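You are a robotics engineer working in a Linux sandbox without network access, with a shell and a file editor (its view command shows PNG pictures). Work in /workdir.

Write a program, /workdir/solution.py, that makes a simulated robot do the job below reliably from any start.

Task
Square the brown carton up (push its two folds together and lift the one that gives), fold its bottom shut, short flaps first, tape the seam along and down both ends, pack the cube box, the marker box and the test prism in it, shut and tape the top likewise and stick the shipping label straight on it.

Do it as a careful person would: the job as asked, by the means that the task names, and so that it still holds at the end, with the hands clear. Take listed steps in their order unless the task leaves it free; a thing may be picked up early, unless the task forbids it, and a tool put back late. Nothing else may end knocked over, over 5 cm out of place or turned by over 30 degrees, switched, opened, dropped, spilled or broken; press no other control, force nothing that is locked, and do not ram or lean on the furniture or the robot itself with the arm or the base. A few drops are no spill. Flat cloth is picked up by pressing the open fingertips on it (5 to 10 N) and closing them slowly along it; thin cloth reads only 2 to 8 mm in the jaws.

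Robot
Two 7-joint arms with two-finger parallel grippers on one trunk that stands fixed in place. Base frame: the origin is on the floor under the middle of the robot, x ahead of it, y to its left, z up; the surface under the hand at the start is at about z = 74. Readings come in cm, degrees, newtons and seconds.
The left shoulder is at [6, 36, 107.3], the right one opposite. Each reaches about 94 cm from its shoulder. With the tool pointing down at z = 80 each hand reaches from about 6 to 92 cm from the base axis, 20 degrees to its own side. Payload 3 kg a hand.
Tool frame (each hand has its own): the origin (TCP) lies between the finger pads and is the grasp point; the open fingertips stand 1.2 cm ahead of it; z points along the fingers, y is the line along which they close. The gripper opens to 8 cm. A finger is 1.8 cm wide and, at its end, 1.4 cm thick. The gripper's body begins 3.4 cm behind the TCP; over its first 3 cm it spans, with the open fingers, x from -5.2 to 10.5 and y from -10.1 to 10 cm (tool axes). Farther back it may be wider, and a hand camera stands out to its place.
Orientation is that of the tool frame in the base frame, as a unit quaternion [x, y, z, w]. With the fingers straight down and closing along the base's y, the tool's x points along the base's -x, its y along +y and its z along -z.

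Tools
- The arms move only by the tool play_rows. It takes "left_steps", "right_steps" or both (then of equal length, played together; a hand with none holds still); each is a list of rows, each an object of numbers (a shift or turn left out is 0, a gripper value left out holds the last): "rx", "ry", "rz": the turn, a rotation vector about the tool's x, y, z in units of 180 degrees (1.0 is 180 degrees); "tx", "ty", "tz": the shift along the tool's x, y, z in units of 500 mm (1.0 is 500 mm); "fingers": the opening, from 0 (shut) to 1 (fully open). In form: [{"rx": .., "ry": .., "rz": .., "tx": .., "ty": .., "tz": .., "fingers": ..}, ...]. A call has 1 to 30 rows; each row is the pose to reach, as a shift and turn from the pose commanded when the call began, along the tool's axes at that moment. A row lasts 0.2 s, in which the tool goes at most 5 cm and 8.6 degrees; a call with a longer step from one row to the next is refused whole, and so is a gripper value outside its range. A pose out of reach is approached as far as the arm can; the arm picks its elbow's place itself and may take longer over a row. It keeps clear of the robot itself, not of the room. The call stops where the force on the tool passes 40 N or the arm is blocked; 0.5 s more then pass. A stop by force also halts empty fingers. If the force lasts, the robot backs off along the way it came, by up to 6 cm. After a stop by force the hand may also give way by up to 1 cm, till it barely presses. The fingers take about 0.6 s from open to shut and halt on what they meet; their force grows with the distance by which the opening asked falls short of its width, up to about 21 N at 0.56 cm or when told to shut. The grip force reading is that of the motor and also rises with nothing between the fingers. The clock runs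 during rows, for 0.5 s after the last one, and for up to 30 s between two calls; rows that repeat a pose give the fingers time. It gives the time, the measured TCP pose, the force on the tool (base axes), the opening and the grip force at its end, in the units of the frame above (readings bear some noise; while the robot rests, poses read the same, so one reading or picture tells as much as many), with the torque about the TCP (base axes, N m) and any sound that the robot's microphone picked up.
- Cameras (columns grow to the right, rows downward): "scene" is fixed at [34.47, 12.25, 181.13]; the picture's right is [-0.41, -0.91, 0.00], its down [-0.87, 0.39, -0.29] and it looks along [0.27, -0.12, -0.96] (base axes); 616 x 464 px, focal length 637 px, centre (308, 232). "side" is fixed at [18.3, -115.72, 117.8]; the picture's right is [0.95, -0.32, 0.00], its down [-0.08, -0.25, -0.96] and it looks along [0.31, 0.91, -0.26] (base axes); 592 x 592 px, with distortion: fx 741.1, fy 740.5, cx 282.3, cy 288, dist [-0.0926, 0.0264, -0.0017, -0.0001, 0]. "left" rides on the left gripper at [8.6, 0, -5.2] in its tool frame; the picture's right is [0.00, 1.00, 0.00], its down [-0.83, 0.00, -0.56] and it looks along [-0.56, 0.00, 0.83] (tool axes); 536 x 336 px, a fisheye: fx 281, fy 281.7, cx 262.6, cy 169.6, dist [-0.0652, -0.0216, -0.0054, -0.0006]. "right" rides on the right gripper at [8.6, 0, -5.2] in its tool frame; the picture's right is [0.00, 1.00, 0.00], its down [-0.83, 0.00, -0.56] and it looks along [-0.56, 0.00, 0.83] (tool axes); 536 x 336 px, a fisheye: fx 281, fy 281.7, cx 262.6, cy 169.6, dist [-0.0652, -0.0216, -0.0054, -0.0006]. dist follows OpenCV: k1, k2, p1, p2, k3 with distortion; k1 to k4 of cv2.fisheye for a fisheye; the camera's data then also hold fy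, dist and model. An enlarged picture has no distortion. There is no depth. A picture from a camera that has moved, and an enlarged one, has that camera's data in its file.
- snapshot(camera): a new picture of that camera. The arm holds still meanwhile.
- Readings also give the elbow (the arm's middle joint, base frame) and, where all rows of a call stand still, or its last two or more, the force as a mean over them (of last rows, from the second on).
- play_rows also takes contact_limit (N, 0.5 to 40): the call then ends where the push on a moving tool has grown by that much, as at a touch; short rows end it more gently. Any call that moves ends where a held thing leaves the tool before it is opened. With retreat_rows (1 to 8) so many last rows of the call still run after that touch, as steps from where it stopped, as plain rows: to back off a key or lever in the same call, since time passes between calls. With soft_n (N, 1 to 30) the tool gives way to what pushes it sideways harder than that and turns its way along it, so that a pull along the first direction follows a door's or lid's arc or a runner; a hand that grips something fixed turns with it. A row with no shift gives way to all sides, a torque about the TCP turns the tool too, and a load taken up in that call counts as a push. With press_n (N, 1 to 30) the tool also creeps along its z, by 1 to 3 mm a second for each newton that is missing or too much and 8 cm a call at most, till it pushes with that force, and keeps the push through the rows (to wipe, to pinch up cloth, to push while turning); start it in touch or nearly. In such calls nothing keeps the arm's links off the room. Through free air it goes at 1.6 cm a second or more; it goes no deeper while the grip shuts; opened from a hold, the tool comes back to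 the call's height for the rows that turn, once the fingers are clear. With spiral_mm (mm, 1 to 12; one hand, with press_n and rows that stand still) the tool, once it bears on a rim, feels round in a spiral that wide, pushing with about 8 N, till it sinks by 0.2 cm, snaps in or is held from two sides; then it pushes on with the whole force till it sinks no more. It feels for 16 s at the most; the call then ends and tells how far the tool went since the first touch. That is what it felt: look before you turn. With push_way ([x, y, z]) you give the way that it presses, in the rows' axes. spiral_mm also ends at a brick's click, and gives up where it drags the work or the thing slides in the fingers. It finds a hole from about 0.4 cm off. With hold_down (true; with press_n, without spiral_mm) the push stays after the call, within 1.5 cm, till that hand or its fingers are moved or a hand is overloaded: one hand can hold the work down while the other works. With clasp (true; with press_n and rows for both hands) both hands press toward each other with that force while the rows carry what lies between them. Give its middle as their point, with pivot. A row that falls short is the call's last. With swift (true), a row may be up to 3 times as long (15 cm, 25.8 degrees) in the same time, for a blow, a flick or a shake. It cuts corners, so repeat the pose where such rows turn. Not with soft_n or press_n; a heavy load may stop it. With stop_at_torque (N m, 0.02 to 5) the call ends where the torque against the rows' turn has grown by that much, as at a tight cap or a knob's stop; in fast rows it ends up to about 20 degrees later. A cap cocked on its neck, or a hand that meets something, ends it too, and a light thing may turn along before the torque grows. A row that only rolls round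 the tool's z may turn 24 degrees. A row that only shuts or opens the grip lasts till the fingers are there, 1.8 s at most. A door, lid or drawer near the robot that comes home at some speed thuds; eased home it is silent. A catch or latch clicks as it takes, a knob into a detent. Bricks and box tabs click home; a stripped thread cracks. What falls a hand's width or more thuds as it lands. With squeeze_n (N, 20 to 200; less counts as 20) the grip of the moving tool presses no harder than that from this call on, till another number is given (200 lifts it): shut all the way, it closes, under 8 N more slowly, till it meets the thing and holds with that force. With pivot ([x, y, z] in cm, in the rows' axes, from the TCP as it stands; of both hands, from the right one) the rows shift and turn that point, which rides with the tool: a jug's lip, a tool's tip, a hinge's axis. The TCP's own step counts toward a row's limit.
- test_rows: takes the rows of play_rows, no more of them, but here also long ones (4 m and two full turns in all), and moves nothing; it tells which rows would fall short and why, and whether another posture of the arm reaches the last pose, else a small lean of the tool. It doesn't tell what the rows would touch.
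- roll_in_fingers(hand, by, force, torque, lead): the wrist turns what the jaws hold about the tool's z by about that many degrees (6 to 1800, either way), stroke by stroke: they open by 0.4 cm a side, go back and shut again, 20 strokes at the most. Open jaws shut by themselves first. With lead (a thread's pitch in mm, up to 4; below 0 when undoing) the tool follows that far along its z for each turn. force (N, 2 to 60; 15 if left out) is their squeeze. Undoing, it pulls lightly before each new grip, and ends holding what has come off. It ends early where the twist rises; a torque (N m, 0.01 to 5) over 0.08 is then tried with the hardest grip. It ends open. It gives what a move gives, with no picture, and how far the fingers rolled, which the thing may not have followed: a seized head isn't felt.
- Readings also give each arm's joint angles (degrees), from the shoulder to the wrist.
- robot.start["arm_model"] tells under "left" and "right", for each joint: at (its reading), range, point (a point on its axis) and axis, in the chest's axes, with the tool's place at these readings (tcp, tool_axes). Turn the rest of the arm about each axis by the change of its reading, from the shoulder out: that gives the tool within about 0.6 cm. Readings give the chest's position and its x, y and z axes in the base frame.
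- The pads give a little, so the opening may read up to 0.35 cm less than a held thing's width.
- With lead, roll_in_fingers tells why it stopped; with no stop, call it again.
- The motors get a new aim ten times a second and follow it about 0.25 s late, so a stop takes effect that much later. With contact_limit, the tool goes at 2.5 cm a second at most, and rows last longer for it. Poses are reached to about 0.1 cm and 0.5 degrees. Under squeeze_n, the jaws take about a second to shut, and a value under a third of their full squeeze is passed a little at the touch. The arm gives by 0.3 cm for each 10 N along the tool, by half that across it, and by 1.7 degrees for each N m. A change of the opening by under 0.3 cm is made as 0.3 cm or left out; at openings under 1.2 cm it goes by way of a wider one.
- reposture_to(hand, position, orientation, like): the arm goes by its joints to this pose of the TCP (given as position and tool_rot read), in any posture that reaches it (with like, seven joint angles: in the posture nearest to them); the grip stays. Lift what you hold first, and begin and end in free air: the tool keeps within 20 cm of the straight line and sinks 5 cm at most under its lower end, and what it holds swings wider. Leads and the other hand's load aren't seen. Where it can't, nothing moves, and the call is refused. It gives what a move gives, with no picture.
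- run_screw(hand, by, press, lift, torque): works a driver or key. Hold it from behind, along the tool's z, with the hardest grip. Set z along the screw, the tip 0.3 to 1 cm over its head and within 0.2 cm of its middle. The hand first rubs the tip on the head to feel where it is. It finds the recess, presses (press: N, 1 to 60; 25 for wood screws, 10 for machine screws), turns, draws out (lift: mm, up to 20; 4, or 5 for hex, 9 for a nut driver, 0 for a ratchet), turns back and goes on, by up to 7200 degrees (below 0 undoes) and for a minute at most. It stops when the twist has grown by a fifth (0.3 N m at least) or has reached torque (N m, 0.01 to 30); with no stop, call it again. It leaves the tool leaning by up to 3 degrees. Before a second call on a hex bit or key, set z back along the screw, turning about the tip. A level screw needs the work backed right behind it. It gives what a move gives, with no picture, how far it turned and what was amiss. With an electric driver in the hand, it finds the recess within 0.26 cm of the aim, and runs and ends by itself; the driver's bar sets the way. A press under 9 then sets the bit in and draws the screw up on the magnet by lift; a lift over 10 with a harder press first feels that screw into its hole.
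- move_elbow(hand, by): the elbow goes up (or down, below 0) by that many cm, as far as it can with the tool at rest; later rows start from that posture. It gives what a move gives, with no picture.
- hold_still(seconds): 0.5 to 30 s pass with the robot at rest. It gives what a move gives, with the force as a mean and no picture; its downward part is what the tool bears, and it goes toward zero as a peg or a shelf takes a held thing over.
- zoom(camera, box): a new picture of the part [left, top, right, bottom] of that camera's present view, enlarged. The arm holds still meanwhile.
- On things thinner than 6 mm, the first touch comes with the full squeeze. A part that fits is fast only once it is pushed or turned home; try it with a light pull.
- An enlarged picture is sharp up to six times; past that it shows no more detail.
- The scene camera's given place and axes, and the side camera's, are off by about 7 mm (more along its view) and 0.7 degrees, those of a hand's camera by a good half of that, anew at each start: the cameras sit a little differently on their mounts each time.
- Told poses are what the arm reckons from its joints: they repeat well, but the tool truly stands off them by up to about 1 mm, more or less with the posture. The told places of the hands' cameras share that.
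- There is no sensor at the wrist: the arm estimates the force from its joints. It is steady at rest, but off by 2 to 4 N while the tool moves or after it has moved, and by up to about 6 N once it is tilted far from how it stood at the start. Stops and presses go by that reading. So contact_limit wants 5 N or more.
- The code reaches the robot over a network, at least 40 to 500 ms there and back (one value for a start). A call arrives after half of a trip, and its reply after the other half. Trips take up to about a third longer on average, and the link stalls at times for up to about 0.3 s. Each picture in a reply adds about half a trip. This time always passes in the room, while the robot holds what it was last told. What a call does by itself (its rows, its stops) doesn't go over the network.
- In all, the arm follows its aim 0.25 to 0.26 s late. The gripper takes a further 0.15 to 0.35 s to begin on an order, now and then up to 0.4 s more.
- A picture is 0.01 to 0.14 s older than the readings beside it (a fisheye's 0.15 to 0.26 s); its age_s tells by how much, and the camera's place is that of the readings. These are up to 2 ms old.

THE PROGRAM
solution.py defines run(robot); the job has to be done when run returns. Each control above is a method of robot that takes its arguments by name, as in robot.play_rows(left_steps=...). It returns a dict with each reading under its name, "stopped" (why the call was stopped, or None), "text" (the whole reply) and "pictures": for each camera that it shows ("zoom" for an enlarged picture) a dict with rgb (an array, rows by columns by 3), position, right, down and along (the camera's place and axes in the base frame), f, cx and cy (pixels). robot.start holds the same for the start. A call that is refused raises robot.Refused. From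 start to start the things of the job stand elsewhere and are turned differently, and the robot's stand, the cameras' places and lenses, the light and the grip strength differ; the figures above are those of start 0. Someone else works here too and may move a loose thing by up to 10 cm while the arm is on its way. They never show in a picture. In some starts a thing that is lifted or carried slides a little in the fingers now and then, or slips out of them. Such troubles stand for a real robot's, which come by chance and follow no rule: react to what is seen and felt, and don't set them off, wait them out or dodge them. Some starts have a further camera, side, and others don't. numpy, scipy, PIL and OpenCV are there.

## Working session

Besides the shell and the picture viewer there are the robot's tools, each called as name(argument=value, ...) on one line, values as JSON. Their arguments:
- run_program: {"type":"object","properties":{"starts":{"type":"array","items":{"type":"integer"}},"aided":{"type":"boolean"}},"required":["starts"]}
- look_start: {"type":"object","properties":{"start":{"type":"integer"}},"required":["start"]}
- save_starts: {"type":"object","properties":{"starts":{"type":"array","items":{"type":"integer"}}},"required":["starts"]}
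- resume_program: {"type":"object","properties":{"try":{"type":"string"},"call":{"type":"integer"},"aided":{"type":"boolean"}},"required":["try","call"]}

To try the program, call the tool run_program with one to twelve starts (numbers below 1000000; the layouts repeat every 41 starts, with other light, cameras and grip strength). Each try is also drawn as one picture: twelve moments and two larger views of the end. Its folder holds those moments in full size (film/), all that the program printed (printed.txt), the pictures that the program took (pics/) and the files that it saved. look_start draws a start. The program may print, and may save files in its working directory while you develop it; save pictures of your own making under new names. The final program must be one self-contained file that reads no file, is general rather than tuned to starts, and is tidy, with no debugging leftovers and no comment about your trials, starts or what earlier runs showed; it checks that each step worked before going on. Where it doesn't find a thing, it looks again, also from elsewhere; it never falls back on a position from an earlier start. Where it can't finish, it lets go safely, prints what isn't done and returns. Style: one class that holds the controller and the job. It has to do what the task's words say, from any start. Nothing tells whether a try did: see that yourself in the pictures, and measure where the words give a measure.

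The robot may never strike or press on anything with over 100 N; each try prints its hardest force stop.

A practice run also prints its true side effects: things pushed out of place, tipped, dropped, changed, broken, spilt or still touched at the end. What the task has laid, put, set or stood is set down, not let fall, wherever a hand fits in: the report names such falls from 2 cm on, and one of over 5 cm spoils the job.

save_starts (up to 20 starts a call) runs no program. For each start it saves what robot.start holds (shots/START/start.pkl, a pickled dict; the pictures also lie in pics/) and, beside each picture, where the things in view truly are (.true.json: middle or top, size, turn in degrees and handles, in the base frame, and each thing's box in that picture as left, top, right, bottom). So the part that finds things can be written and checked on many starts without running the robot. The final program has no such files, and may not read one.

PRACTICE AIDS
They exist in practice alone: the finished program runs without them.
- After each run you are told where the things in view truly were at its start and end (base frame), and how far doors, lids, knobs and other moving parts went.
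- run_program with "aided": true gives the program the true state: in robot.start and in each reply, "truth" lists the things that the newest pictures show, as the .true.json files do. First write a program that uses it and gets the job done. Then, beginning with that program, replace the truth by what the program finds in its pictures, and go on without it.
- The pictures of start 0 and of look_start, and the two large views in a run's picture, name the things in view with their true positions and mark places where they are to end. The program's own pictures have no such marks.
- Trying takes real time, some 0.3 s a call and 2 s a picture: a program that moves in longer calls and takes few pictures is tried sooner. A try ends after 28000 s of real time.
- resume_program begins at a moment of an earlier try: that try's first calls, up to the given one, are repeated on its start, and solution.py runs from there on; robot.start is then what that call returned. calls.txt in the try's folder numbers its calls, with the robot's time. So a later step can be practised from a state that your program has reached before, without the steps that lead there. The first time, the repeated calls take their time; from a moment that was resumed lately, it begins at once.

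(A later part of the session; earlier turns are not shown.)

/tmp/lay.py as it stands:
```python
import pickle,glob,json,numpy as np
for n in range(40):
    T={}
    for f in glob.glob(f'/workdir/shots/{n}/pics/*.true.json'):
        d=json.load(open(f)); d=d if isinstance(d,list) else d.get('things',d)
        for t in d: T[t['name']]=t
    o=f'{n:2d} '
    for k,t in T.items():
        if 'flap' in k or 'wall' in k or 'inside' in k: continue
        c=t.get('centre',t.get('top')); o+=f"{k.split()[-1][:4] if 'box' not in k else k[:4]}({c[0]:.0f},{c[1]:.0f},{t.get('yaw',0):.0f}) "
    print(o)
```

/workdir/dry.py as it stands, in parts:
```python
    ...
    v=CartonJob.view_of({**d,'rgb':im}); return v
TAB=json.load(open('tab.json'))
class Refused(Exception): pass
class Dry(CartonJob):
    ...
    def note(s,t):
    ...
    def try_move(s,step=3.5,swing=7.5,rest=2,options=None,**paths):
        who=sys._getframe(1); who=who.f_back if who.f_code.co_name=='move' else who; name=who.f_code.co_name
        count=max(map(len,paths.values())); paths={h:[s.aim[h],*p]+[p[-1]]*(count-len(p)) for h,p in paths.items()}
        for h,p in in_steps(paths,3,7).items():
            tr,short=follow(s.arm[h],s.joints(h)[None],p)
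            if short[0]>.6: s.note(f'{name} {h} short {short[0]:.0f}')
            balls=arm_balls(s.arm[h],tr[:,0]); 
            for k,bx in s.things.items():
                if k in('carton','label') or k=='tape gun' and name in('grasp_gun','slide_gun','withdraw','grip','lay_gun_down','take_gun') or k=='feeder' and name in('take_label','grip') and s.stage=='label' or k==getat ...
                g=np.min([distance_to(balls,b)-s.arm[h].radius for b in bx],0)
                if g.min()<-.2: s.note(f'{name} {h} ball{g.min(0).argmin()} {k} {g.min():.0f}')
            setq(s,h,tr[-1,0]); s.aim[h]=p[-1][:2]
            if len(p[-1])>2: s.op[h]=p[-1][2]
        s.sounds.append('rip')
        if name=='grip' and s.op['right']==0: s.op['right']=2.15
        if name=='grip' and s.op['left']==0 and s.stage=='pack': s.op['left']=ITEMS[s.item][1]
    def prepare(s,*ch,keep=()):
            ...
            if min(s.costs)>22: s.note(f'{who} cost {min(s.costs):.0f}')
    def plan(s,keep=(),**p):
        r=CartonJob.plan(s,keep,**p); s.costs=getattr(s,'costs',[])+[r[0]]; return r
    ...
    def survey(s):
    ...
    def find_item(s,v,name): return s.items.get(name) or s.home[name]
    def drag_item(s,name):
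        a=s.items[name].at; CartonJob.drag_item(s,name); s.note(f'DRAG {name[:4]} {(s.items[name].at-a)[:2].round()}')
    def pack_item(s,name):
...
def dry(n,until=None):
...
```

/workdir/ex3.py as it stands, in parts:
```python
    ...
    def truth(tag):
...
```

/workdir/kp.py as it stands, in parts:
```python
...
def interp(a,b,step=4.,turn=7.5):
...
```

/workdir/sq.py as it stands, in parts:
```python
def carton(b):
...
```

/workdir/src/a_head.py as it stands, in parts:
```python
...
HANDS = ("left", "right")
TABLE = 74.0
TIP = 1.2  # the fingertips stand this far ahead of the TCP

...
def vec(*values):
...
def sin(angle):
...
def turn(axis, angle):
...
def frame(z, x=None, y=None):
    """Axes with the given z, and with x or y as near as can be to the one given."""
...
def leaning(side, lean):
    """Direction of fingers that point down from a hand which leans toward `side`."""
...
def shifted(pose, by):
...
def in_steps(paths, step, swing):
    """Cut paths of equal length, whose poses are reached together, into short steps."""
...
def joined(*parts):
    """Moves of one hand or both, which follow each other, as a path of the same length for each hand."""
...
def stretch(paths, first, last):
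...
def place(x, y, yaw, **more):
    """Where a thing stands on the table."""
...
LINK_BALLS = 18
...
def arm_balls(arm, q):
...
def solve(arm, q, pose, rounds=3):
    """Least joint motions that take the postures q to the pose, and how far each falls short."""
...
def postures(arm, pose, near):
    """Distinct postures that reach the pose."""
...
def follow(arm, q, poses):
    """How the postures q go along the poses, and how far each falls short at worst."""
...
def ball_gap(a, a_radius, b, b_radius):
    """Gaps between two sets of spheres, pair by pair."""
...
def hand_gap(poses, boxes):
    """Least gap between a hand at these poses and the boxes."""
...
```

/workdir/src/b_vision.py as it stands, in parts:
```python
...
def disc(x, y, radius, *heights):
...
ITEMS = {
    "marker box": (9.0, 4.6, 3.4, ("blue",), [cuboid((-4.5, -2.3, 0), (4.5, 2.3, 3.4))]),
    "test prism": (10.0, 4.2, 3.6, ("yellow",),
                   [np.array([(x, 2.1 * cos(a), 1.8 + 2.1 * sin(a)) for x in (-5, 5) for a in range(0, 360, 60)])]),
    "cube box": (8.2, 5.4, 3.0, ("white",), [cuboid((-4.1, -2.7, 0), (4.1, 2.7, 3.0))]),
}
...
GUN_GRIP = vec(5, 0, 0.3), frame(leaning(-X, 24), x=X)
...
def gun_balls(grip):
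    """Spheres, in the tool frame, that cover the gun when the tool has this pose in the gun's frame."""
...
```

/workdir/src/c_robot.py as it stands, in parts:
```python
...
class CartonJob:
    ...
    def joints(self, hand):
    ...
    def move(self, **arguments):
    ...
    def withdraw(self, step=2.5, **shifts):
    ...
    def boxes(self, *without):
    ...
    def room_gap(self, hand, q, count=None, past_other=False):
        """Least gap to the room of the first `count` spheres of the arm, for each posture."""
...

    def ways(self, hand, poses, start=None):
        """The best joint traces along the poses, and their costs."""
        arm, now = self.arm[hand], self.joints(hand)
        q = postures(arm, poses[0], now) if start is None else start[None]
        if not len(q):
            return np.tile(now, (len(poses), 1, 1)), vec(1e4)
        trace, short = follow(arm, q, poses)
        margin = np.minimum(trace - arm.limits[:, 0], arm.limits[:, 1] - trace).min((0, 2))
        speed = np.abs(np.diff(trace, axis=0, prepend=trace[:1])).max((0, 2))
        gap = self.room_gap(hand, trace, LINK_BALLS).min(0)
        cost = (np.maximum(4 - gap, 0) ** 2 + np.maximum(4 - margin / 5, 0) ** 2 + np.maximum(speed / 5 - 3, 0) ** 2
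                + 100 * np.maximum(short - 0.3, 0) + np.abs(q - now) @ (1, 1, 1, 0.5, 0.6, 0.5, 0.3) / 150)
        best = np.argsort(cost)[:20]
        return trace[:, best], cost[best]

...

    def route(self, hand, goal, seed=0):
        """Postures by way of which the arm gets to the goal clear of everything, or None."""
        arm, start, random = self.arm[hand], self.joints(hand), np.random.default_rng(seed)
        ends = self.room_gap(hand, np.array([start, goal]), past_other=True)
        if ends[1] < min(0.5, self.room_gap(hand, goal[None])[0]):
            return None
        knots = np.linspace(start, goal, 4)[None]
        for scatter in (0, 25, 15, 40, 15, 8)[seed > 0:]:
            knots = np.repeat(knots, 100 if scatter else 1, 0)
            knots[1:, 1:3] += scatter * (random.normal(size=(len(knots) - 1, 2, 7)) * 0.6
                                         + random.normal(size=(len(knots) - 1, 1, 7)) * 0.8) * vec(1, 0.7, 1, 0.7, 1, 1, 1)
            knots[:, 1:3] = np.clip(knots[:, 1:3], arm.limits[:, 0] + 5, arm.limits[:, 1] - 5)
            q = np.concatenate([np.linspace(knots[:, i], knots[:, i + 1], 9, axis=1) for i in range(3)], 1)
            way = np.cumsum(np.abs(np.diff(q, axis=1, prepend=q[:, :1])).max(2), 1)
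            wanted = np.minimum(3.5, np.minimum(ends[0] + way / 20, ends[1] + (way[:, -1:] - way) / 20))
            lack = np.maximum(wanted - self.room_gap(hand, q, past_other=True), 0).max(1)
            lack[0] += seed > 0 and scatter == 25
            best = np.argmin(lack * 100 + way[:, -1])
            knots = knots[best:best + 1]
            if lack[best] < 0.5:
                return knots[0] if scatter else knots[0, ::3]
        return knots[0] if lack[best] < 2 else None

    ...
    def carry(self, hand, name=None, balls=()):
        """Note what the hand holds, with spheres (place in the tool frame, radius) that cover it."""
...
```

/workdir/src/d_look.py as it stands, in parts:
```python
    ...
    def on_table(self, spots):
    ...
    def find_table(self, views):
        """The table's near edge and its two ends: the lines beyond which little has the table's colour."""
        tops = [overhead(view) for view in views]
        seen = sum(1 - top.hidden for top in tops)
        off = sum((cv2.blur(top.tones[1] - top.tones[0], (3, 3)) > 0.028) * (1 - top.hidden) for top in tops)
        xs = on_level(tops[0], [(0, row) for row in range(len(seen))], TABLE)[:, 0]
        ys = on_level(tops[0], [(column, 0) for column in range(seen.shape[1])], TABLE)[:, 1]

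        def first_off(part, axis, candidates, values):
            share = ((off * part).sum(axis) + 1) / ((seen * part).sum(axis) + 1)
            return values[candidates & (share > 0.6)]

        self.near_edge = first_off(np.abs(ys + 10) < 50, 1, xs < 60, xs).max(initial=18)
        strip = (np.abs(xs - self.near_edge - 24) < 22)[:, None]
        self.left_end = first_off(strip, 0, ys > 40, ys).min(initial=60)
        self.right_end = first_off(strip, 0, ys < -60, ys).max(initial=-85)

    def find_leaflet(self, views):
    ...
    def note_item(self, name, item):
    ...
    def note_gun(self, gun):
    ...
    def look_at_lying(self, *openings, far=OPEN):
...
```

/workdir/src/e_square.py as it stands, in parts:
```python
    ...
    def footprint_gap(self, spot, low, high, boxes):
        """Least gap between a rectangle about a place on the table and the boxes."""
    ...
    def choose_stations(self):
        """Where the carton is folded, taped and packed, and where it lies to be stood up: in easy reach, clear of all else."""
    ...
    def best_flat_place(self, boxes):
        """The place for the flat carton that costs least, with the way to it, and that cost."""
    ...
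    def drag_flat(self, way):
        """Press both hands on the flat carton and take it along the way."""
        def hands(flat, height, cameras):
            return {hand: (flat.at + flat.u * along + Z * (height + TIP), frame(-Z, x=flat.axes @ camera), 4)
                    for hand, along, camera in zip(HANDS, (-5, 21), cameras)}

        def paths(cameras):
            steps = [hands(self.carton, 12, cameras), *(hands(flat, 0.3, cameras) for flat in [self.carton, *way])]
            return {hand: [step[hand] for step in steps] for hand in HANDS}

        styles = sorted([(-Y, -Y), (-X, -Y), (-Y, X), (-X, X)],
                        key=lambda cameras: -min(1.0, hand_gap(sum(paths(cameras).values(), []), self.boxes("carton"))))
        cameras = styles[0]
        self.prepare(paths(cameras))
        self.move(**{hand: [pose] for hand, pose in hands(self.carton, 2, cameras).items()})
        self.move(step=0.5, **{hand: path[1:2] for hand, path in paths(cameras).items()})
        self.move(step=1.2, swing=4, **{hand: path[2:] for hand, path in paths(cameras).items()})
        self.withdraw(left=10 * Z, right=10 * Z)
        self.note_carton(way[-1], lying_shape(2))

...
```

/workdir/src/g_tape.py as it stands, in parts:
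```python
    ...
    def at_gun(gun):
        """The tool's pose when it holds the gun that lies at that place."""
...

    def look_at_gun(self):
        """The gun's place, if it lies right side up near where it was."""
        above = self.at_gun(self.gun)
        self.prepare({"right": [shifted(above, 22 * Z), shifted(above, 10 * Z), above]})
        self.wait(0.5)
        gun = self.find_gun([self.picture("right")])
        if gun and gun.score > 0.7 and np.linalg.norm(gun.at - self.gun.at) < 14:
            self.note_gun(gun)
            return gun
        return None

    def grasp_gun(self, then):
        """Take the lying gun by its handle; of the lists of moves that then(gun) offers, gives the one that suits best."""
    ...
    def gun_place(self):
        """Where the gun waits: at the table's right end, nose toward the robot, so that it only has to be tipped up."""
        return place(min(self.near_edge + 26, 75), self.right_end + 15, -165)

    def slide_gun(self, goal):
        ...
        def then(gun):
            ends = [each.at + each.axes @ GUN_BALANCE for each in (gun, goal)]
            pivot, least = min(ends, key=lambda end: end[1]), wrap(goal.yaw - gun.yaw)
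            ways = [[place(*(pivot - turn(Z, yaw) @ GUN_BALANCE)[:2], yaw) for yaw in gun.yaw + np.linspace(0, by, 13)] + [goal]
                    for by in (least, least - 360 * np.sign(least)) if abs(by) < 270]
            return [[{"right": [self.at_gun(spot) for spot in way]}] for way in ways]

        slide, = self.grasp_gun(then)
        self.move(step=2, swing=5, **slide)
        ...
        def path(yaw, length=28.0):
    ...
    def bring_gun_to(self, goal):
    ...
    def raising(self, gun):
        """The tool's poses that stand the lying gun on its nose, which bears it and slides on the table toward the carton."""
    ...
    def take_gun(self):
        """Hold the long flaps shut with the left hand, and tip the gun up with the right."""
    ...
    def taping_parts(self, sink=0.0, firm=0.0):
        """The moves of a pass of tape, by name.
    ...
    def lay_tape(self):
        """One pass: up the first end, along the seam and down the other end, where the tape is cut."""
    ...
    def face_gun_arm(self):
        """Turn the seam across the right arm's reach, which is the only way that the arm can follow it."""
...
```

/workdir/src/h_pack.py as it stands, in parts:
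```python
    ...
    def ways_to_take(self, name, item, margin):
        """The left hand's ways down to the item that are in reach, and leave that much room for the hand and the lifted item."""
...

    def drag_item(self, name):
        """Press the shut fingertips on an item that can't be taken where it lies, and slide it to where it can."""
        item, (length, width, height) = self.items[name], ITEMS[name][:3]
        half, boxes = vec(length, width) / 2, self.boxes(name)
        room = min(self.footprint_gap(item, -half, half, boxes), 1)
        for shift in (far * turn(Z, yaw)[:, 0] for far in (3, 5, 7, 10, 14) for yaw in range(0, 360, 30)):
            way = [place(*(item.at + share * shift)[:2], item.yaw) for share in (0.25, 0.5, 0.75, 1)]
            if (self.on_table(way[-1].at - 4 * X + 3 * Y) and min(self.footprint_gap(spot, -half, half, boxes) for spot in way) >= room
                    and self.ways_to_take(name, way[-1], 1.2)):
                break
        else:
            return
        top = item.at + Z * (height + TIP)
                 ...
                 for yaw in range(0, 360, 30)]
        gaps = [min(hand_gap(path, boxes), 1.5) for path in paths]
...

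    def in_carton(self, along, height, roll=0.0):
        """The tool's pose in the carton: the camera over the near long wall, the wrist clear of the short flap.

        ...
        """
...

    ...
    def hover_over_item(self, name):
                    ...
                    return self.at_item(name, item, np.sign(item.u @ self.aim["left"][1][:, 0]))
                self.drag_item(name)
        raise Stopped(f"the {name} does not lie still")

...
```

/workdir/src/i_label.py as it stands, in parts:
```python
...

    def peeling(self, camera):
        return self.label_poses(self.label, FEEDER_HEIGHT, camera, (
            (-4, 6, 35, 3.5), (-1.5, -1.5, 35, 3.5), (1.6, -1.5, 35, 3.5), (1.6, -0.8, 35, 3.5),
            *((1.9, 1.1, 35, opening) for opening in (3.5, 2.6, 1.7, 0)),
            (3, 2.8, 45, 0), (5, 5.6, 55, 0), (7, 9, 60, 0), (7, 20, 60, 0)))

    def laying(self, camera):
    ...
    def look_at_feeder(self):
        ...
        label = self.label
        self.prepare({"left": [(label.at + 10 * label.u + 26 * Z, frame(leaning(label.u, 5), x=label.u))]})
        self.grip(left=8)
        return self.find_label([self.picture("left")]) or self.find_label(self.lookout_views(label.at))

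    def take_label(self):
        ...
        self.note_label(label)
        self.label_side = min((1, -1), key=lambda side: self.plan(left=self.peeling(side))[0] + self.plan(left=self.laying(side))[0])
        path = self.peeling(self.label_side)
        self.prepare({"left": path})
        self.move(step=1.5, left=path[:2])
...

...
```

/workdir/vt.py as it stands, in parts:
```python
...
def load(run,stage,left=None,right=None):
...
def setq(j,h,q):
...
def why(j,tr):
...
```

```bash
cd /workdir; python - <<'E'
s=open('src/c_robot.py').read()
a=s.index("    def ways("); b=s.index("    def plan(")
s=s[:a]+'''    def rate(self, hand, poses, q):
        """The joint traces along the poses from the postures q, and what each costs in room, joint range and speed."""
        arm = self.arm[hand]
        trace, short = follow(arm, q, poses)
        margin = np.minimum(trace - arm.limits[:, 0], arm.limits[:, 1] - trace).min((0, 2))
        speed = np.abs(np.diff(trace, axis=0, prepend=trace[:1])).max((0, 2))
        gap = self.room_gap(hand, trace, LINK_BALLS).min(0)
        return trace, (np.maximum(4 - gap, 0) ** 2 + np.maximum(4 - margin / 5, 0) ** 2 + np.maximum(speed / 5 - 3, 0) ** 2
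                       + 100 * np.maximum(short - 0.3, 0) + np.abs(q - self.joints(hand)) @ (1, 1, 1, 0.5, 0.6, 0.5, 0.3) / 150)

    def ways(self, hand, poses, start=None):
        """The best joint traces along the poses that differ from each other, and their costs."""
        arm, now = self.arm[hand], self.joints(hand)
        q = postures(arm, poses[0], now) if start is None else start[None]
        if not len(q):
            return np.tile(now, (len(poses), 1, 1)), vec(1e4)
        trace, cost = self.rate(hand, poses, q)
        if start is None and 6 < cost.min() < 500:
            near = np.repeat(q[np.argsort(cost)[:5]], 12, 0)
            more = self.rate(hand, poses, solve(arm, near + np.random.default_rng(0).normal(0, 7, near.shape), poses[0], 10)[0])
            trace, cost = np.hstack([trace, more[0]]), np.hstack([cost, more[1]])
        order = np.argsort(cost)
        best = order[np.sort(np.unique(np.round(trace[0, order] / 24), axis=0, return_index=True)[1])][:24]
        return trace[:, best], cost[best]

'''+s[b:]
s=s.replace('''    def route(self''','''    def first_in_reach(self, choices):
        """The first of these sets of paths that the arms follow with ease, or else the best."""
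        costs = []
        for paths in choices:
            costs.append(self.plan(**paths)[0])
            if costs[-1] < 20:
                break
        return choices[int(np.argmin(costs))]

    def route(self''')
open('src/c_robot.py','w').write(s)

s=open('src/e_square.py').read()
a=s.index("        def hands(flat, height, cameras):"); b=s.index("        self.withdraw(left=10 * Z, right=10 * Z)")
s=s[:a]+'''        def path(along, across, camera):
            steps = [(self.carton, 12), (self.carton, 2), *((flat, 0.3) for flat in [self.carton, *way])]
            return [(flat.at + flat.axes @ (along, across, height + TIP), frame(-Z, x=flat.axes @ camera), 4) for flat, height in steps]

        choices = [{"left": path(along, across, left), "right": path(21, across, right)}
                   for along, across in ((-5, 0), (-2, -8), (-2, 8)) for left, right in ((-Y, -Y), (-X, -Y), (-Y, X), (-X, X))]
        choices.sort(key=lambda paths: -min(1.0, hand_gap(sum(paths.values(), []), self.boxes("carton"))))
        paths = self.first_in_reach(choices)
        self.prepare(paths)
        self.move(**stretch(paths, 1, 2))
        self.move(step=0.5, **stretch(paths, 2, 3))
        self.move(step=1.2, swing=4, **stretch(paths, 3, None))
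'''+s[b:]
open('src/e_square.py','w').write(s)

s=open('src/i_label.py').read()
s=s.replace('''        self.prepare({"left": [(label.at + 10 * label.u + 26 * Z, frame(leaning(label.u, 5), x=label.u))]})
''','''        self.prepare(self.first_in_reach([{"left": [(label.at + off * label.u + 26 * Z, frame(leaning(label.u, lean), x=label.u))]}
                                          for off, lean in ((10, 5), (15, 15), (21, 25))]))
''')
open('src/i_label.py','w').write(s)

s=open('src/g_tape.py').read()
s=s.replace("self.right_end + 15, -165)","max(self.right_end + 15, -58), -165)")
s=s.replace('''            return [[{"right": [self.at_gun(spot) for spot in way]}] for way in ways]

        slide, = self.grasp_gun(then)''','''            return [[{"right": [self.at_gun(spot) for spot in way]}, {"right": [self.over_gun(goal)]}] for way in ways]

        slide, _ = self.grasp_gun(then)''')
s=s.replace('''    def look_at_gun(self):''','''    def over_gun(self, gun):
        return shifted(self.at_gun(gun), 9 * Z)

    def look_at_gun(self):''')
s=s.replace('''        self.note_gun(gun)
        self.withdraw(right=12 * Z)''','''        self.note_gun(gun)
        self.try_move(step=2.5, rest=0, right=[shifted(self.aim["right"], 9 * Z)])''')
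open('src/g_tape.py','w').write(s)
E
export OMP_NUM_THREADS=1; (python dry.py 30 22 31 12 35 19 13 > /tmp/o1 2>&1 &  python dry.py 38 2 18 1 32 10 11 > /tmp/o2 2>&1; wait); cat /tmp/o1 /tmp/o2 | cut -c1-400
```

```text
30 xe 44.333333333333336 st [ 57.83 -15.  ] legs 13 cpu 3 room:release_gun right ball29 tape gun -2 | room:FAIL an arm finds no clear way in make_room>attempt>drag_flat>prepare
22 xe 44.0 st [ 57.5 -15. ] legs 139 cpu 33 room:release_gun right ball29 tape gun -2 | tape:release_gun right ball29 tape gun -2 | pack:DRAG test [-2.  3.] | tape2:release_gun right ball29 tape gun -2 | label:take_label cost 233 | label:FAIL the arms have no posture for the next move in put_label_on>attempt>take_label>prepare | tidy:release_gun right ball29 tape gun -2
31 xe 39.33333333333334 st [ 54.33 -13.  ] legs 211 cpu 56 room:release_gun right ball29 tape gun -2 | tape:grasp_gun cost 25 | tape:release_gun right ball29 tape gun -2 | pack:DRAG mark [0. 0.] | pack:take_item left ball20 feeder -2 | pack:grip left ball20 feeder -2 | pack:withdraw left ball20 feeder -2 | pack:DRAG test [-4.  2.] | tape2:grasp_gun cost 25 | tape2:release_gun right ball29 tape gun
12 xe 48.333333333333336 st [60.33 -9.  ] legs 110 cpu 37 room:release_gun right ball29 tape gun -2 | tape:release_gun right ball29 tape gun -2 | pack:DRAG cube [2. 3.] | pack:drag_item cost 100 | pack:FAIL the arms have no posture for the next move in pack>pack_item>pack_item>attempt | tape2:release_gun right ball29 tape gun -2 | tidy:release_gun right ball29 tape gun -2
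35 xe 45.0 st [58.5 -9. ] legs 136 cpu 27 room:release_gun right ball29 tape gun -2 | tape:release_gun right ball29 tape gun -2 | pack:DRAG cube [-2. -3.] | tape2:release_gun right ball29 tape gun -2 | tidy:release_gun right ball29 tape gun -2
19 xe 38.99999999999999 st [ 54. -13.] legs 144 cpu 28 room:release_gun right ball29 tape gun -2 | tape:release_gun right ball29 tape gun -2 | pack:DRAG test [-4. -6.] | tape2:release_gun right ball29 tape gun -2 | tidy:release_gun right ball29 tape gun -2
13 xe 43.666666666666664 st [ 57.17 -11.  ] legs 131 cpu 36 room:release_gun right ball29 tape gun -2 | tape:release_gun right ball29 tape gun -2 | pack:DRAG mark [-2.  4.] | pack:withdraw left ball31 feeder -1 | tape2:release_gun right ball29 tape gun -2 | tidy:release_gun right ball29 tape gun -2
38 xe 43.0 st [ 56.5 -11. ] legs 141 cpu 31 room:release_gun right ball29 tape gun -2 | tape:release_gun right ball29 tape gun -2 | tape2:release_gun right ball29 tape gun -2 | tidy:release_gun right ball29 tape gun -2
2 xe 30.666666666666657 st [ 50.17 -13.  ] legs 146 cpu 41 room:release_gun right ball29 tape gun -2 | tape:release_gun right ball29 tape gun -2 | turn:clasp cost 32 | tape2:release_gun right ball29 tape gun -2 | tidy:release_gun right ball29 tape gun -2
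18 xe 39.333333333333336 st [ 54.33 -13.  ] legs 140 cpu 35 room:release_gun right ball29 tape gun -2 | tape:release_gun right ball29 tape gun -2 | pack:DRAG test [-4.  2.] | tape2:release_gun right ball29 tape gun -2 | tidy:release_gun right ball29 tape gun -2
1 xe 52.333333333333336 st [ 62.83 -11.  ] legs 141 cpu 35 room:release_gun right ball29 tape gun -2 | tape:release_gun right ball29 tape gun -2 | pack:DRAG cube [0. 7.] | pack:DRAG mark [ 0. -5.] | tape2:release_gun right ball29 tape gun -2 | tidy:release_gun right ball29 tape gun -2
32 xe 50.00000000000001 st [62. -7.] legs 128 cpu 35 room:release_gun right ball29 tape gun -2 | tape:release_gun right ball29 tape gun -2 | pack:DRAG cube [0. 0.] | pack:take_item left ball27 feeder -2 | pack:take_item left ball21 feeder -3 | pack:grip left ball21 feeder -3 | pack:withdraw left ball21 feeder -3 | tape2:release_gun right ball29 tape gun -2 | tidy:release_gun right ball29 tape gun 
10 xe 44.0 st [ 57.5 -11. ] legs 131 cpu 36 room:release_gun right ball29 tape gun -2 | tape:release_gun right ball29 tape gun -2 | pack:DRAG mark [-2.  3.] | tape2:release_gun right ball29 tape gun -2 | tidy:release_gun right ball29 tape gun -2
11 xe 40.666666666666664 st [ 54.17 -13.  ] legs 142 cpu 41 room:release_gun right ball29 tape gun -2 | tape:release_gun right ball29 tape gun -2 | pack:DRAG test [-3.  0.] | tape2:release_gun right ball29 tape gun -2 | tidy:release_gun right ball29 tape gun -2
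```

```bash
cd /workdir; sed -i "s/'lay_gun_down','take_gun')/'lay_gun_down','take_gun','release_gun')/" dry.py; cat > /tmp/a.py <<'E'
import sys; sys.path.insert(0,'/workdir')
from dry import *
for n in (22,32,31,12):
    j=Dry(n); j.survey(); print(n,'label',j.label.at[:2],j.label.yaw, 'xe',j.near_edge,j.left_end,{k[:4]:(v.at[:2],v.yaw) for k,v in j.items.items()})
    if n==22:
        for side in (1,-1):
            P=j.peeling(side); print([round(j.plan(left=P[:k])[0]) for k in range(1,len(P)+1)], P[-1][0])
print([ (n,truth(n)['shipping label']['centre'][:2]) for n in range(40) if truth(n)['shipping label']['centre'][0]>83])
j=Dry(30); j.survey(); j.gun_home=j.gun; j.bring_gun_to(j.gun_place()); j.choose_stations(); j.look_at_lying(2)
c,way=j.best_flat_place(j.boxes('carton'))
f=j.first_in_reach
def g(ch):
    r=f(ch); c,tr=j.plan(**r); print(c,why(j,tr),r['left'][0][0],r['right'][0][0]); 
    B=ball_gap(arm_balls(j.arm['left'],tr['left'][0]),j.arm['left'].radius,arm_balls(j.arm['right'],tr['right'][0]),j.arm['right'].radius); print(B.min(),np.unravel_index(B.argmin(),B.shape)); return r
j.first_in_reach=g
try: j.drag_flat(way)
except Exception as e: print(e)
E
OMP_NUM_THREADS=1 python /tmp/a.py
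```

```text
22 label [90.2 13.3] -141.0 xe 44.0 46.333333333333314 {'mark': (array([65.3, 15.8]), 45.0), 'test': (array([52.5,  6. ]), 100.0), 'cube': (array([66.1, 31.8]), 22.0)}
[1, 1, 1, 1, 1, 1, 1, 1, 1, 2, 145, 248] [ 90.74  13.74 102.54]
[1, 1, 1, 1, 1, 1, 1, 1, 1, 1, 144, 250] [ 90.74  13.74 102.54]
32 label [83. 20.] -180.0 xe 50.00000000000001 46.66666666666667 {'mark': (array([75.9, 32.8]), -88.0), 'test': (array([65.5, 27.9]), 23.0), 'cube': (array([74.1, 17.3]), -98.0)}
31 label [73. 30.] -180.0 xe 39.33333333333334 41.33333333333333 {'mark': (array([69.3, 41.9]), 150.0), 'test': (array([59.1, 27.6]), 98.0), 'cube': (array([54.1, 41.5]), 13.0)}
12 label [83. 30.] -180.0 xe 48.333333333333336 56.33333333333334 {'mark': (array([83.8, 18.6]), 168.0), 'test': (array([56.5, 31.6]), 236.0), 'cube': (array([79.8, 41.9]), 153.0)}
[(7, [84.6, 23.3]), (14, [87.9, 23.6]), (17, [87.7, 26.6]), (22, [90.2, 13.3]), (25, [84.6, 22.3])]
2.0190293361727703 l[11, 50, 27, 78, -25, 58, -9] margin 37(j2) gap 6.8@0 sp 8 | r[30, 11, -5, 138, 2, 31, 75] margin 36(j4) gap 11.7@1 sp 9 | mutual 4.9 at [0, 10, 13] of 11 [69.42 -1.25 87.2 ] [ 51.33 -15.45  87.2 ]
1.5999999457106058 (np.int64(20), np.int64(23))
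an arm finds no clear way
```

```bash
cd /workdir; grep -h "^## tab" runs/*/log.txt | awk '{print $3,$4,$5,$4-$5}' | sort | uniq -c; python - <<'E'
import json
T=json.load(open('tab.json')); print([(k,round(v[1]),round(v[2]),round(v[1]-v[2])) for k,v in T.items()])
s=open('src/h_pack.py').read()
a=s.index("    def drag_item("); b=s.index("    def in_carton(")
s=s[:a]+'''    def way_to_free_place(self, name):
        """The shortest clear way over the table to a place where the item can be taken, or None."""
        item, half, boxes = self.items[name], vec(*ITEMS[name][:2]) / 2, self.boxes(name)
        room = min(self.footprint_gap(item, -half, half, boxes), 0.5) - 0.1
        moves = [(far, by) for far in (3, 5, 7, 10, 14) for by in (0, 30, -30, 60, -60, 90, -90)]
        for far, by in sorted(moves, key=lambda move: move[0] + abs(move[1]) / 7):
            for shift in disc(0, 0, far, 0)[::2]:
                way = [place(*(item.at + share * shift)[:2], item.yaw + share * by) for share in np.linspace(0, 1, 6)]
                if (self.on_table(way[-1].at - 4 * X + 3 * Y) and self.ways_to_take(name, way[-1], 1.2)
                        and min(self.footprint_gap(spot, -half, half, boxes) for spot in way) > room):
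                    return way
        return None

    def drag_item(self, name, way):
        """Press both fingertips on the item and slide it along the way."""
        length, width, height = ITEMS[name][:3]

        def path(yaw):
            opening = np.interp(abs(sin(yaw)), (0.5, 1), (0, length - 4))
            steps = [(way[0], -4, 8), (way[0], 0, 1), *((spot, 0, -0.35) for spot in way), (way[-1], 0, 1), (way[-1], -4, 8)]
            return [(spot.at + (back, 0, height + TIP + up), frame(-Z, x=turn(Z, yaw) @ spot.u), opening) for spot, back, up in steps]

        paths = [path(yaw) for yaw in (90, -90, 0, 180, 30, -30, 150, -150)]
        paths.sort(key=lambda path: -min(hand_gap(path, self.boxes(name)), 0.2))
        poses = self.first_in_reach([{"left": path} for path in paths])["left"]
        self.prepare({"left": poses})
        self.move(step=2, left=poses[:2])
        self.move(step=0.3, left=poses[2:3])
        self.move(step=0.6, swing=5, left=poses[3:-1])
        self.note_item(name, way[-1])
        self.move(step=2, left=[(*poses[-1][:2], 8)])

'''+s[b:]
s=s.replace('''                self.drag_item(name)
''','''                way = self.way_to_free_place(name)
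                if way:
                    self.drag_item(name, way)
''')
open('src/h_pack.py','w').write(s)
s=open('dry.py').read()
s=s.replace("def drag_item(s,name):","def drag_item(s,name,way):").replace("CartonJob.drag_item(s,name); s.note(f'DRAG {name[:4]} {(s.items[name].at-a)[:2].round()}')","CartonJob.drag_item(s,name,way); s.note(f'DRAG {name[:4]} {(s.items[name].at-a)[:2].round()} {way[-1].yaw-way[0].yaw:.0f}')")
open('dry.py','w').write(s)
s=open('src/e_square.py').read()
s=s.replace("((-5, 0), (-2, -8), (-2, 8))","((-5, 0), (-5, -9), (-5, 9))")
open('src/e_square.py','w').write(s)
s=open('src/i_label.py').read()
s=s.replace('''    def peeling(self, camera):
''','''    def peeling(self, camera, far=False):
        """The way to pinch the label and peel it back; for a label at the end of the arm's reach, more upward than back."""
        off = ((4.5, 5.6, 45, 0), (5, 8.5, 42, 0), (1, 17, 45, 0)) if far else ((5, 5.6, 55, 0), (7, 9, 60, 0), (7, 20, 60, 0))
''').replace("(3, 2.8, 45, 0), (5, 5.6, 55, 0), (7, 9, 60, 0), (7, 20, 60, 0)))","(3, 2.8, 45, 0), *off))")
s=s.replace('''        self.label_side = min((1, -1), key=lambda side: self.plan(left=self.peeling(side))[0] + self.plan(left=self.laying(side))[0])
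        path = self.peeling(self.label_side)
''','''        self.label_side, far = min(((side, far) for side in (1, -1) for far in (False, True)), key=lambda style:
                                   self.plan(left=self.peeling(*style))[0] + self.plan(left=self.laying(style[0]))[0] + 10 * style[1])
        path = self.peeling(self.label_side, far)
''')
open('src/i_label.py','w').write(s)
E
```

```text
      1 24 47 -76 123
      2 25 47 -76 123
      2 34 52 -72 124
      1 38 47 -77 124
      1 39 47 -77 124
      1 39 52 -72 124
      2 48 48 -77 125
      2 52 47 -72 119
[('0', 52, -71, 123), ('1', 47, -75, 122), ('2', 47, -77, 123), ('3', 52, -72, 123), ('4', 47, -77, 124), ('5', 46, -77, 123), ('6', 46, -76, 122), ('7', 47, -78, 125), ('8', 47, -77, 124), ('9', 52, -71, 123), ('10', 47, -77, 124), ('11', 47, -76, 123), ('12', 56, -67, 123), ('13', 46, -75, 121), ('14', 52, -71, 123), ('15', 47, -77, 124), ('16', 52, -71, 123), ('17', 57, -66, 123), ('18', 47, -74, 121), ('19', 57, -67, 123), ('20', 51, -73, 124), ('21', 56, -65, 121), ('22', 46, -77, 123), ('23', 46, -76, 122), ('24', 47, -77, 124), ('25', 51, -72, 124), ('26', 52, -70, 122), ('27', 47, -77, 124), ('28', 47, -77, 124), ('29', 47, -77, 123), ('30', 47, -76, 123), ('31', 41, -65, 106), ('32', 47, -75, 121), ('33', 47, -77, 124), ('34', 47, -75, 122), ('35', 57, -65, 122), ('36', 57, -66, 124), ('37', 52, -72, 124), ('38', 52, -74, 126), ('39', 47, -77, 124)]
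```

```bash
cd /workdir; python - <<'E'
import json
T=json.load(open('tab.json'))
for v in T.values(): v[1]=max(v[1],v[2]+122)
json.dump(T,open('tab.json','w'))
s=open('src/d_look.py').read()
s=s.replace('''        self.left_end = first_off(strip, 0, ys > 40, ys).min(initial=60)
        self.right_end = first_off(strip, 0, ys < -60, ys).max(initial=-85)
''','''        self.right_end = first_off(strip, 0, ys < -60, ys).max(initial=-78)
        self.left_end = max(first_off(strip, 0, ys > 40, ys).min(initial=58), self.right_end + TABLE_LENGTH - 2)
''')
open('src/d_look.py','w').write(s)
s=open('src/a_head.py').read()
s=s.replace("TABLE = 74.0\n","TABLE, TABLE_LENGTH = 74.0, 124.0\n")
open('src/a_head.py','w').write(s)
E
export OMP_NUM_THREADS=1; (python dry.py 30 22 31 12 13 > /tmp/o1 2>&1 &  python dry.py 32 35 17 14 5 > /tmp/o2 2>&1; wait); cat /tmp/o1 /tmp/o2 | cut -c1-400
```

```text
30 xe 44.333333333333336 st [ 57.83 -15.  ] legs 143 cpu 38 tape:grasp_gun cost 23 | pack:DRAG cube [-2.  4.] 0
22 xe 44.0 st [ 57.5 -15. ] legs 147 cpu 41 pack:DRAG test [-2.  3.] 0
31 xe 39.33333333333334 st [ 54.33 -13.  ] legs 140 cpu 28 pack:DRAG test [-4.  2.] 0
12 xe 48.333333333333336 st [60.33 -9.  ] legs 110 cpu 30 pack:DRAG cube [2. 3.] 0 | pack:drag_item cost 131 | pack:FAIL the arms have no posture for the next move in pack>pack_item>pack_item>attempt
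13 xe 43.666666666666664 st [ 57.17 -11.  ] legs 133 cpu 36 pack:DRAG mark [-2.  4.] 0 | pack:withdraw left ball31 feeder -1
32 xe 50.00000000000001 st [62. -7.] legs 129 cpu 39 pack:drag_item left ball28 feeder -1 | pack:drag_item left ball22 feeder -1 | pack:DRAG cube [-3.  0.] -30
35 xe 45.0 st [58.5 -9. ] legs 136 cpu 31 pack:DRAG cube [-2. -3.] 0
17 xe 49.0 st [ 61. -13.] legs 130 cpu 34 
14 xe 49.0 st [61. -7.] legs 132 cpu 32 
5 xe 39.0 st [ 54. -13.] legs 147 cpu 42 square:open_walls left ball24 feeder -1 | tape:play right short 7 | tape:play right short 25 | pack:DRAG cube [-4.  2.] -30 | tape2:play left ball20 feeder -0
```

```bash
cd /workdir; cat > /tmp/a.py <<'E'
import sys; sys.path.insert(0,'/workdir')
from dry import *
j=dry(5,'tape'); j.face_gun_arm(); j.bring_gun_to(j.gun_place()); parts=j.taping_parts(); g=j.gun
j.carry("right",None,gun_balls(GUN_GRIP)); grasp=j.at_gun(g)
P=joined({'right':[shifted(grasp,12*Z),grasp]},parts['close'],{'right':j.raising(g)},*list(parts.values())[1:])
poses=in_steps(P,4.5,9); print(g.at,j.carton.at,j.carton.yaw)
tr,c=j.ways('right',poses['right'])
for i in range(5): print(round(c[i],1),why(j,{'right':tr[:,i]}))
print(j.arm['right'].limits.T)
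for i in range(0,len(tr),4): print(i,poses['right'][i][0].round(),tr[i,0].round().astype(int))
# fine steps from many starts
fine=in_steps(P,1.5,3)['right']; q=postures(j.arm['right'],fine[0],j.joints('right'))
t,s=follow(j.arm['right'],q,fine); m=np.minimum(t-j.arm['right'].limits[:,0],j.arm['right'].limits[:,1]-t).min((0,2))
for k in np.argsort(q[:,1]):
    if s[k]<3: print(q[k].round().astype(int),round(s[k],1),round(m[k]),np.abs(np.diff(t[:,k],axis=0)).max().round())
E
OMP_NUM_THREADS=1 python /tmp/a.py
```

```text
[ 65. -58.  74.] [ 54. -13.  74.] -70.39304023289323
7.2 r[112, -52, -118, 97, -53, 88, -5] margin 10(j5) gap 3.7@88 sp 19 | 
7.7 r[-67, 50, 60, 97, -51, 86, -6] margin 8(j5) gap 5.3@88 sp 17 | 
8.9 r[-68, 52, 62, 97, -52, 88, -5] margin 9(j5) gap 3.9@88 sp 23 | 
17.7 r[-64, 47, 55, 97, -47, 84, -7] margin 5(j5) gap 7.6@88 sp 22 | 
28.1 r[116, -46, -125, 97, -47, 84, -8] margin 4(j5) gap 7.7@88 sp 23 | 
[[-164.  -99. -164.    6. -164.  -33. -209.]
 [ 164.   99.  164.  174.  164.  179.  119.]]
0 [ 60. -59.  89.] [ 112  -52 -118   97  -53   88   -5]
4 [ 60. -59.  77.] [ 117  -62 -126   95  -60   80   -1]
8 [ 60. -59.  77.] [ 117  -62 -126   95  -60   80   -1]
12 [ 63. -56.  78.] [ 121  -63 -125   92  -59   80    0]
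16 [ 68. -48.  81.] [ 122  -62 -120   95  -60   73    5]
20 [ 70. -42.  88.] [ 113  -58 -111  110  -66   51   13]
24 [ 67. -39.  93.] [ 101  -52 -111  126  -95   17   38]
28 [ 63. -37.  95.] [  90  -71 -103  131 -145   17   69]
32 [ 63. -38.  98.] [  86  -76 -102  129 -141    9   73]
36 [ 64. -41.  97.] [  94  -72 -115  120 -119  -17   80]
40 [ 63. -39. 104.] [  91  -61 -108  124 -113  -17   85]
44 [ 60. -30. 111.] [  82  -60  -83  138 -125   14   79]
48 [ 59. -27. 112.] [  82  -57  -77  141 -129   21   81]
52 [ 55. -17. 112.] [  91  -55  -71  146 -129   34   92]
56 [ 55. -17. 112.] [  91  -55  -71  146 -129   34   92]
60 [ 55. -17. 112.] [  91  -55  -71  146 -129   34   92]
64 [ 55. -17. 112.] [  91  -55  -71  146 -129   34   92]
68 [ 55. -17. 112.] [  91  -55  -71  146 -129   34   92]
72 [ 55. -17. 112.] [  91  -55  -71  146 -129   34   92]
76 [ 51.  -5. 112.] [ 107  -45  -65  144 -123   48   98]
80 [ 47.   5. 110.] [ 125  -17  -68  135 -108   59   86]
84 [ 44.  13. 103.] [125  31 -66 123 -83  47  70]
88 [44. 14. 95.] [120  44 -58 120 -80  47  70]
92 [ 46.   7. 104.] [132  17 -78 132 -96  39  93]
96 [ 46.   8. 113.] [ 130  -20  -69  132 -105   58   89]
100 [ 46.   7. 116.] [ 126  -26  -64  131 -105   59   87]
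104 [ 51.  -5. 116.] [ 107  -46  -60  142 -116   54   86]
108 [ 56. -20. 116.] [  88  -63  -68  145 -120   37   74]
112 [ 62. -37. 116.] [  78  -65  -79  135 -106   19   46]
[-141  -98   82   95   74  106  -75] 2.0 0 8.0
[-141  -77   97   97   56   90  -69] 2.0 0 8.0
[ 112  -52 -118   97  -53   88   -5] 0.2 11 13.0
[ 113  -50 -120   97  -51   87   -6] 0.0 9 8.0
[ 115  -48 -122   97  -49   85   -7] 0.0 8 9.0
[ 117  -46 -126   98  -46   83   -8] 0.0 6 13.0
[ 118  -44 -128   98  -44   82   -9] 0.1 4 20.0
[-61  44  52  98 -44  82  -9] 0.1 4 20.0
[-63  46  54  98 -46  83  -8] 0.0 6 13.0
[-67  50  60  97 -51  86  -6] 0.0 9 8.0
[-67  50  60  97 -51  87  -5] 0.0 10 8.0
[-68  52  62  97 -52  88  -5] 0.0 11 10.0
[-73  63  74  96 -64  97   0] 0.0 6 7.0
[-76  80  88  95 -79 111   4] 0.9 0 4.0
[-75  92  97  94 -90 121   5] 0.9 0 4.0
```

```bash
cd /workdir; cat > /tmp/a.py <<'E'
import sys; sys.path.insert(0,'/workdir')
from dry import *
j=dry(5,'tape'); j.face_gun_arm(); j.bring_gun_to(j.gun_place())
t=j.try_move
def tm(*a,**k):
    r=t(*a,**k)
    if 'right' in k: print(j.aim['right'][0].round(),j.joints('right').round().astype(int),j.notes[1:])
j.try_move=tm
j.take_gun(); j.lay_tape()
E
OMP_NUM_THREADS=1 python /tmp/a.py | cut -c1-150; awk '/== long call/,/== tape call/' runs/067_start16/log.txt | grep -E "^[0-9]+ play" | sed -e 's/l\[.*\] r\[/r[/' | cut -c1-110 | sed -n 8,34p
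```

```text
[ 60. -59.  77.] [ 117  -62 -126   95  -60   80   -1] ['tape:tm right ball29 tape gun -2']
[ 60. -59.  77.] [ 117  -62 -126   95  -60   80   -1] ['tape:tm right ball29 tape gun -2']Traceback (most recent call last):
  File "/tmp/a.py", line 9, in <module>
    j.take_gun(); j.lay_tape()
    ~~~~~~~~~~^^
  File "job", line 1712, in take_gun
  File "job", line 1589, in grasp_gun
vt.Stopped: the tape gun is not in the hand
```

```bash
cd /workdir; python - <<'E'
s=open('dry.py').read()
s=s.replace("            setq(s,h,tr[-1,0]); s.aim[h]=p[-1][:2]","            setq(s,h,tr[-1,0]); s.aim[h]=p[-1][:2]\n            if getattr(s,'loud',0)==h: print(name,p[-1][0].round(),tr[-1,0].round().astype(int),short.round(1))")
open('dry.py','w').write(s)
E
cat > /tmp/a.py <<'E'
import sys; sys.path.insert(0,'/workdir')
from dry import *
j=dry(5,'tape'); j.face_gun_arm(); j.bring_gun_to(j.gun_place()); j.loud='right'
j.take_gun(); j.lay_tape()
E
OMP_NUM_THREADS=1 python /tmp/a.py | cut -c1-150; grep -E "^[0-9]+ play" runs/067_start16/log.txt | awk '$1>160 && $1<192' | sed -e 's/l\[.*\] r\[/r[/' -e 's/F\[[^]]*\]//' | cut -c1-90
```

```text
grasp_gun [ 60. -59.  77.] [ 117  -62 -126   95  -60   80   -1] [0.]
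grip [ 60. -59.  77.] [ 117  -62 -126   95  -60   80   -1] [0.]
take_gun [ 62. -37.  95.] [  86  -79 -103  133 -154   19   71] [0.]
play [ 64. -41.  97.] [  94  -72 -115  120 -119  -17   80] [0.]
roll_on [ 63. -39. 104.] [  91  -61 -108  124 -113  -17   85] [0.]
play [ 59. -27. 113.] [  81  -55  -76  141 -126   19   80] [0.]
lay_tape [ 59. -27. 111.] [  83  -57  -78  141 -131   21   82] [0.]
roll_on [ 55. -17. 111.] [  92  -56  -72  146 -131   35   93] [0.]
roll_on [ 52.  -8. 111.] [ 105  -50  -69  146 -128   45  101] [0.]
play [44. 14. 99.] [122  39 -60 120 -80  49  65] [0.2]
roll_on [44. 14. 94.] [119  45 -57 119 -79  47  71] [0.]
play [ 47.   6. 104.] [ 137   10  -85  134 -103   39  101] [0.]
play [ 46.   7. 115.] [ 164   19 -119  131  -84   22   92] [7.2]
play [ 62. -37. 115.] [ 148    2 -164  137  -71  -33   47] [24.7]
161 play t364 r[ 59.6 -58.1  77.2]  g2.18 q[ 118  -60 -128   98  -58   77    0]
162 play t365 r[ 59.6 -58.   77.2]  g2.18 q[ 118  -60 -128   98  -58   77    0]
163 play t372 r[ 65.9 -36.   94.2]  g2.18 q[ 102  -53 -111  125 -115   10   55]
164 play t374 r[ 62.9 -35.3  94.8]  g2.18 q[  90  -79 -103  131 -152   17   68]
165 play t378 r[ 64.5 -39.1  96.7]  g2.18 q[ 100  -68 -118  118 -116  -21   79]
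166 play t382 r[ 63.8 -37.4 104.5]  g2.18 q[  96  -58 -111  121 -114  -22   87] !None ['he
167 play t389 r[ 58.7 -25.5 112.7]  g2.18 q[  84  -53  -77  139 -128   16   82]
168 play t393 r[ 58.7 -25.4 111.1]  g2.18 q[  85  -55  -79  139 -132   17   84] !stopped i
169 play t394 r[ 58.7 -25.4 111.1]  g2.18 q[  85  -54  -79  139 -131   17   83]
170 play t399 r[ 54.6 -15.6 111.1]  g2.18 q[  93  -54  -72  145 -131   31   93] !None ['he
171 play t406 r[ 54.6 -15.6 111.1]  g2.18 q[  93  -54  -72  145 -131   31   93]
172 play t409 r[ 54.6 -15.5 111.1]  g2.18 q[  93  -54  -72  145 -131   31   93]
173 play t411 r[ 54.5 -15.5 111.1]  g2.18 q[  93  -54  -72  145 -131   31   93]
174 play t416 r[ 50.9  -6.8 111.1]  g2.18 q[ 104  -48  -68  146 -128   41  102] !None ['he
175 play t422 r[ 44.4   8.6 107.3]  g2.18 q[ 128   -1  -68  133 -102   53   84] !None ['he
176 play t427 r[41.7 14.9 99.2]  g2.18 q[121  34 -56 122 -86  52  67]
177 play t430 r[41.8 14.4 93.9]  g2.18 q[118  40 -53 121 -85  50  74] !None ['heard: rip']
178 play t437 r[ 45.3   6.4 104.2]  g2.18 q[ 125   -1  -70  136 -108   46   98] !None ['he
179 play t438 r[ 45.3   6.4 104.2]  g2.18 q[ 125   -1  -70  136 -108   46   98]
180 play t441 r[ 44.6   8.2 115. ]  g2.18 q[ 123  -23  -61  133 -105   55   88]
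181 play t443 r[ 44.7   8.2 115. ]  g2.18 q[ 123  -23  -61  133 -105   55   88]
182 play t447 r[ 63.  -35.3 115.2]  g2.18 q[  80  -57  -82  133 -105   11   47]
183 play t450 r[ 63.  -35.4  94.8]  g2.18 q[  88  -84 -103  132 -148   20   60]
184 play t456 r[ 62.8 -54.3  78. ]  g2.18 q[ 121  -63 -124   94  -60   80    2]
185 play t458 r[ 59.8 -58.3  77.4]  g2.18 q[ 116  -62 -125   97  -61   80    0]
186 play t460 r[ 59.8 -58.3  77.4]  g5.50 q[ 116  -62 -125   97  -61   80    0]
187 play t461 r[ 59.8 -58.2  89.5]  g5.50 q[ 112  -51 -117   99  -53   88   -3]
```

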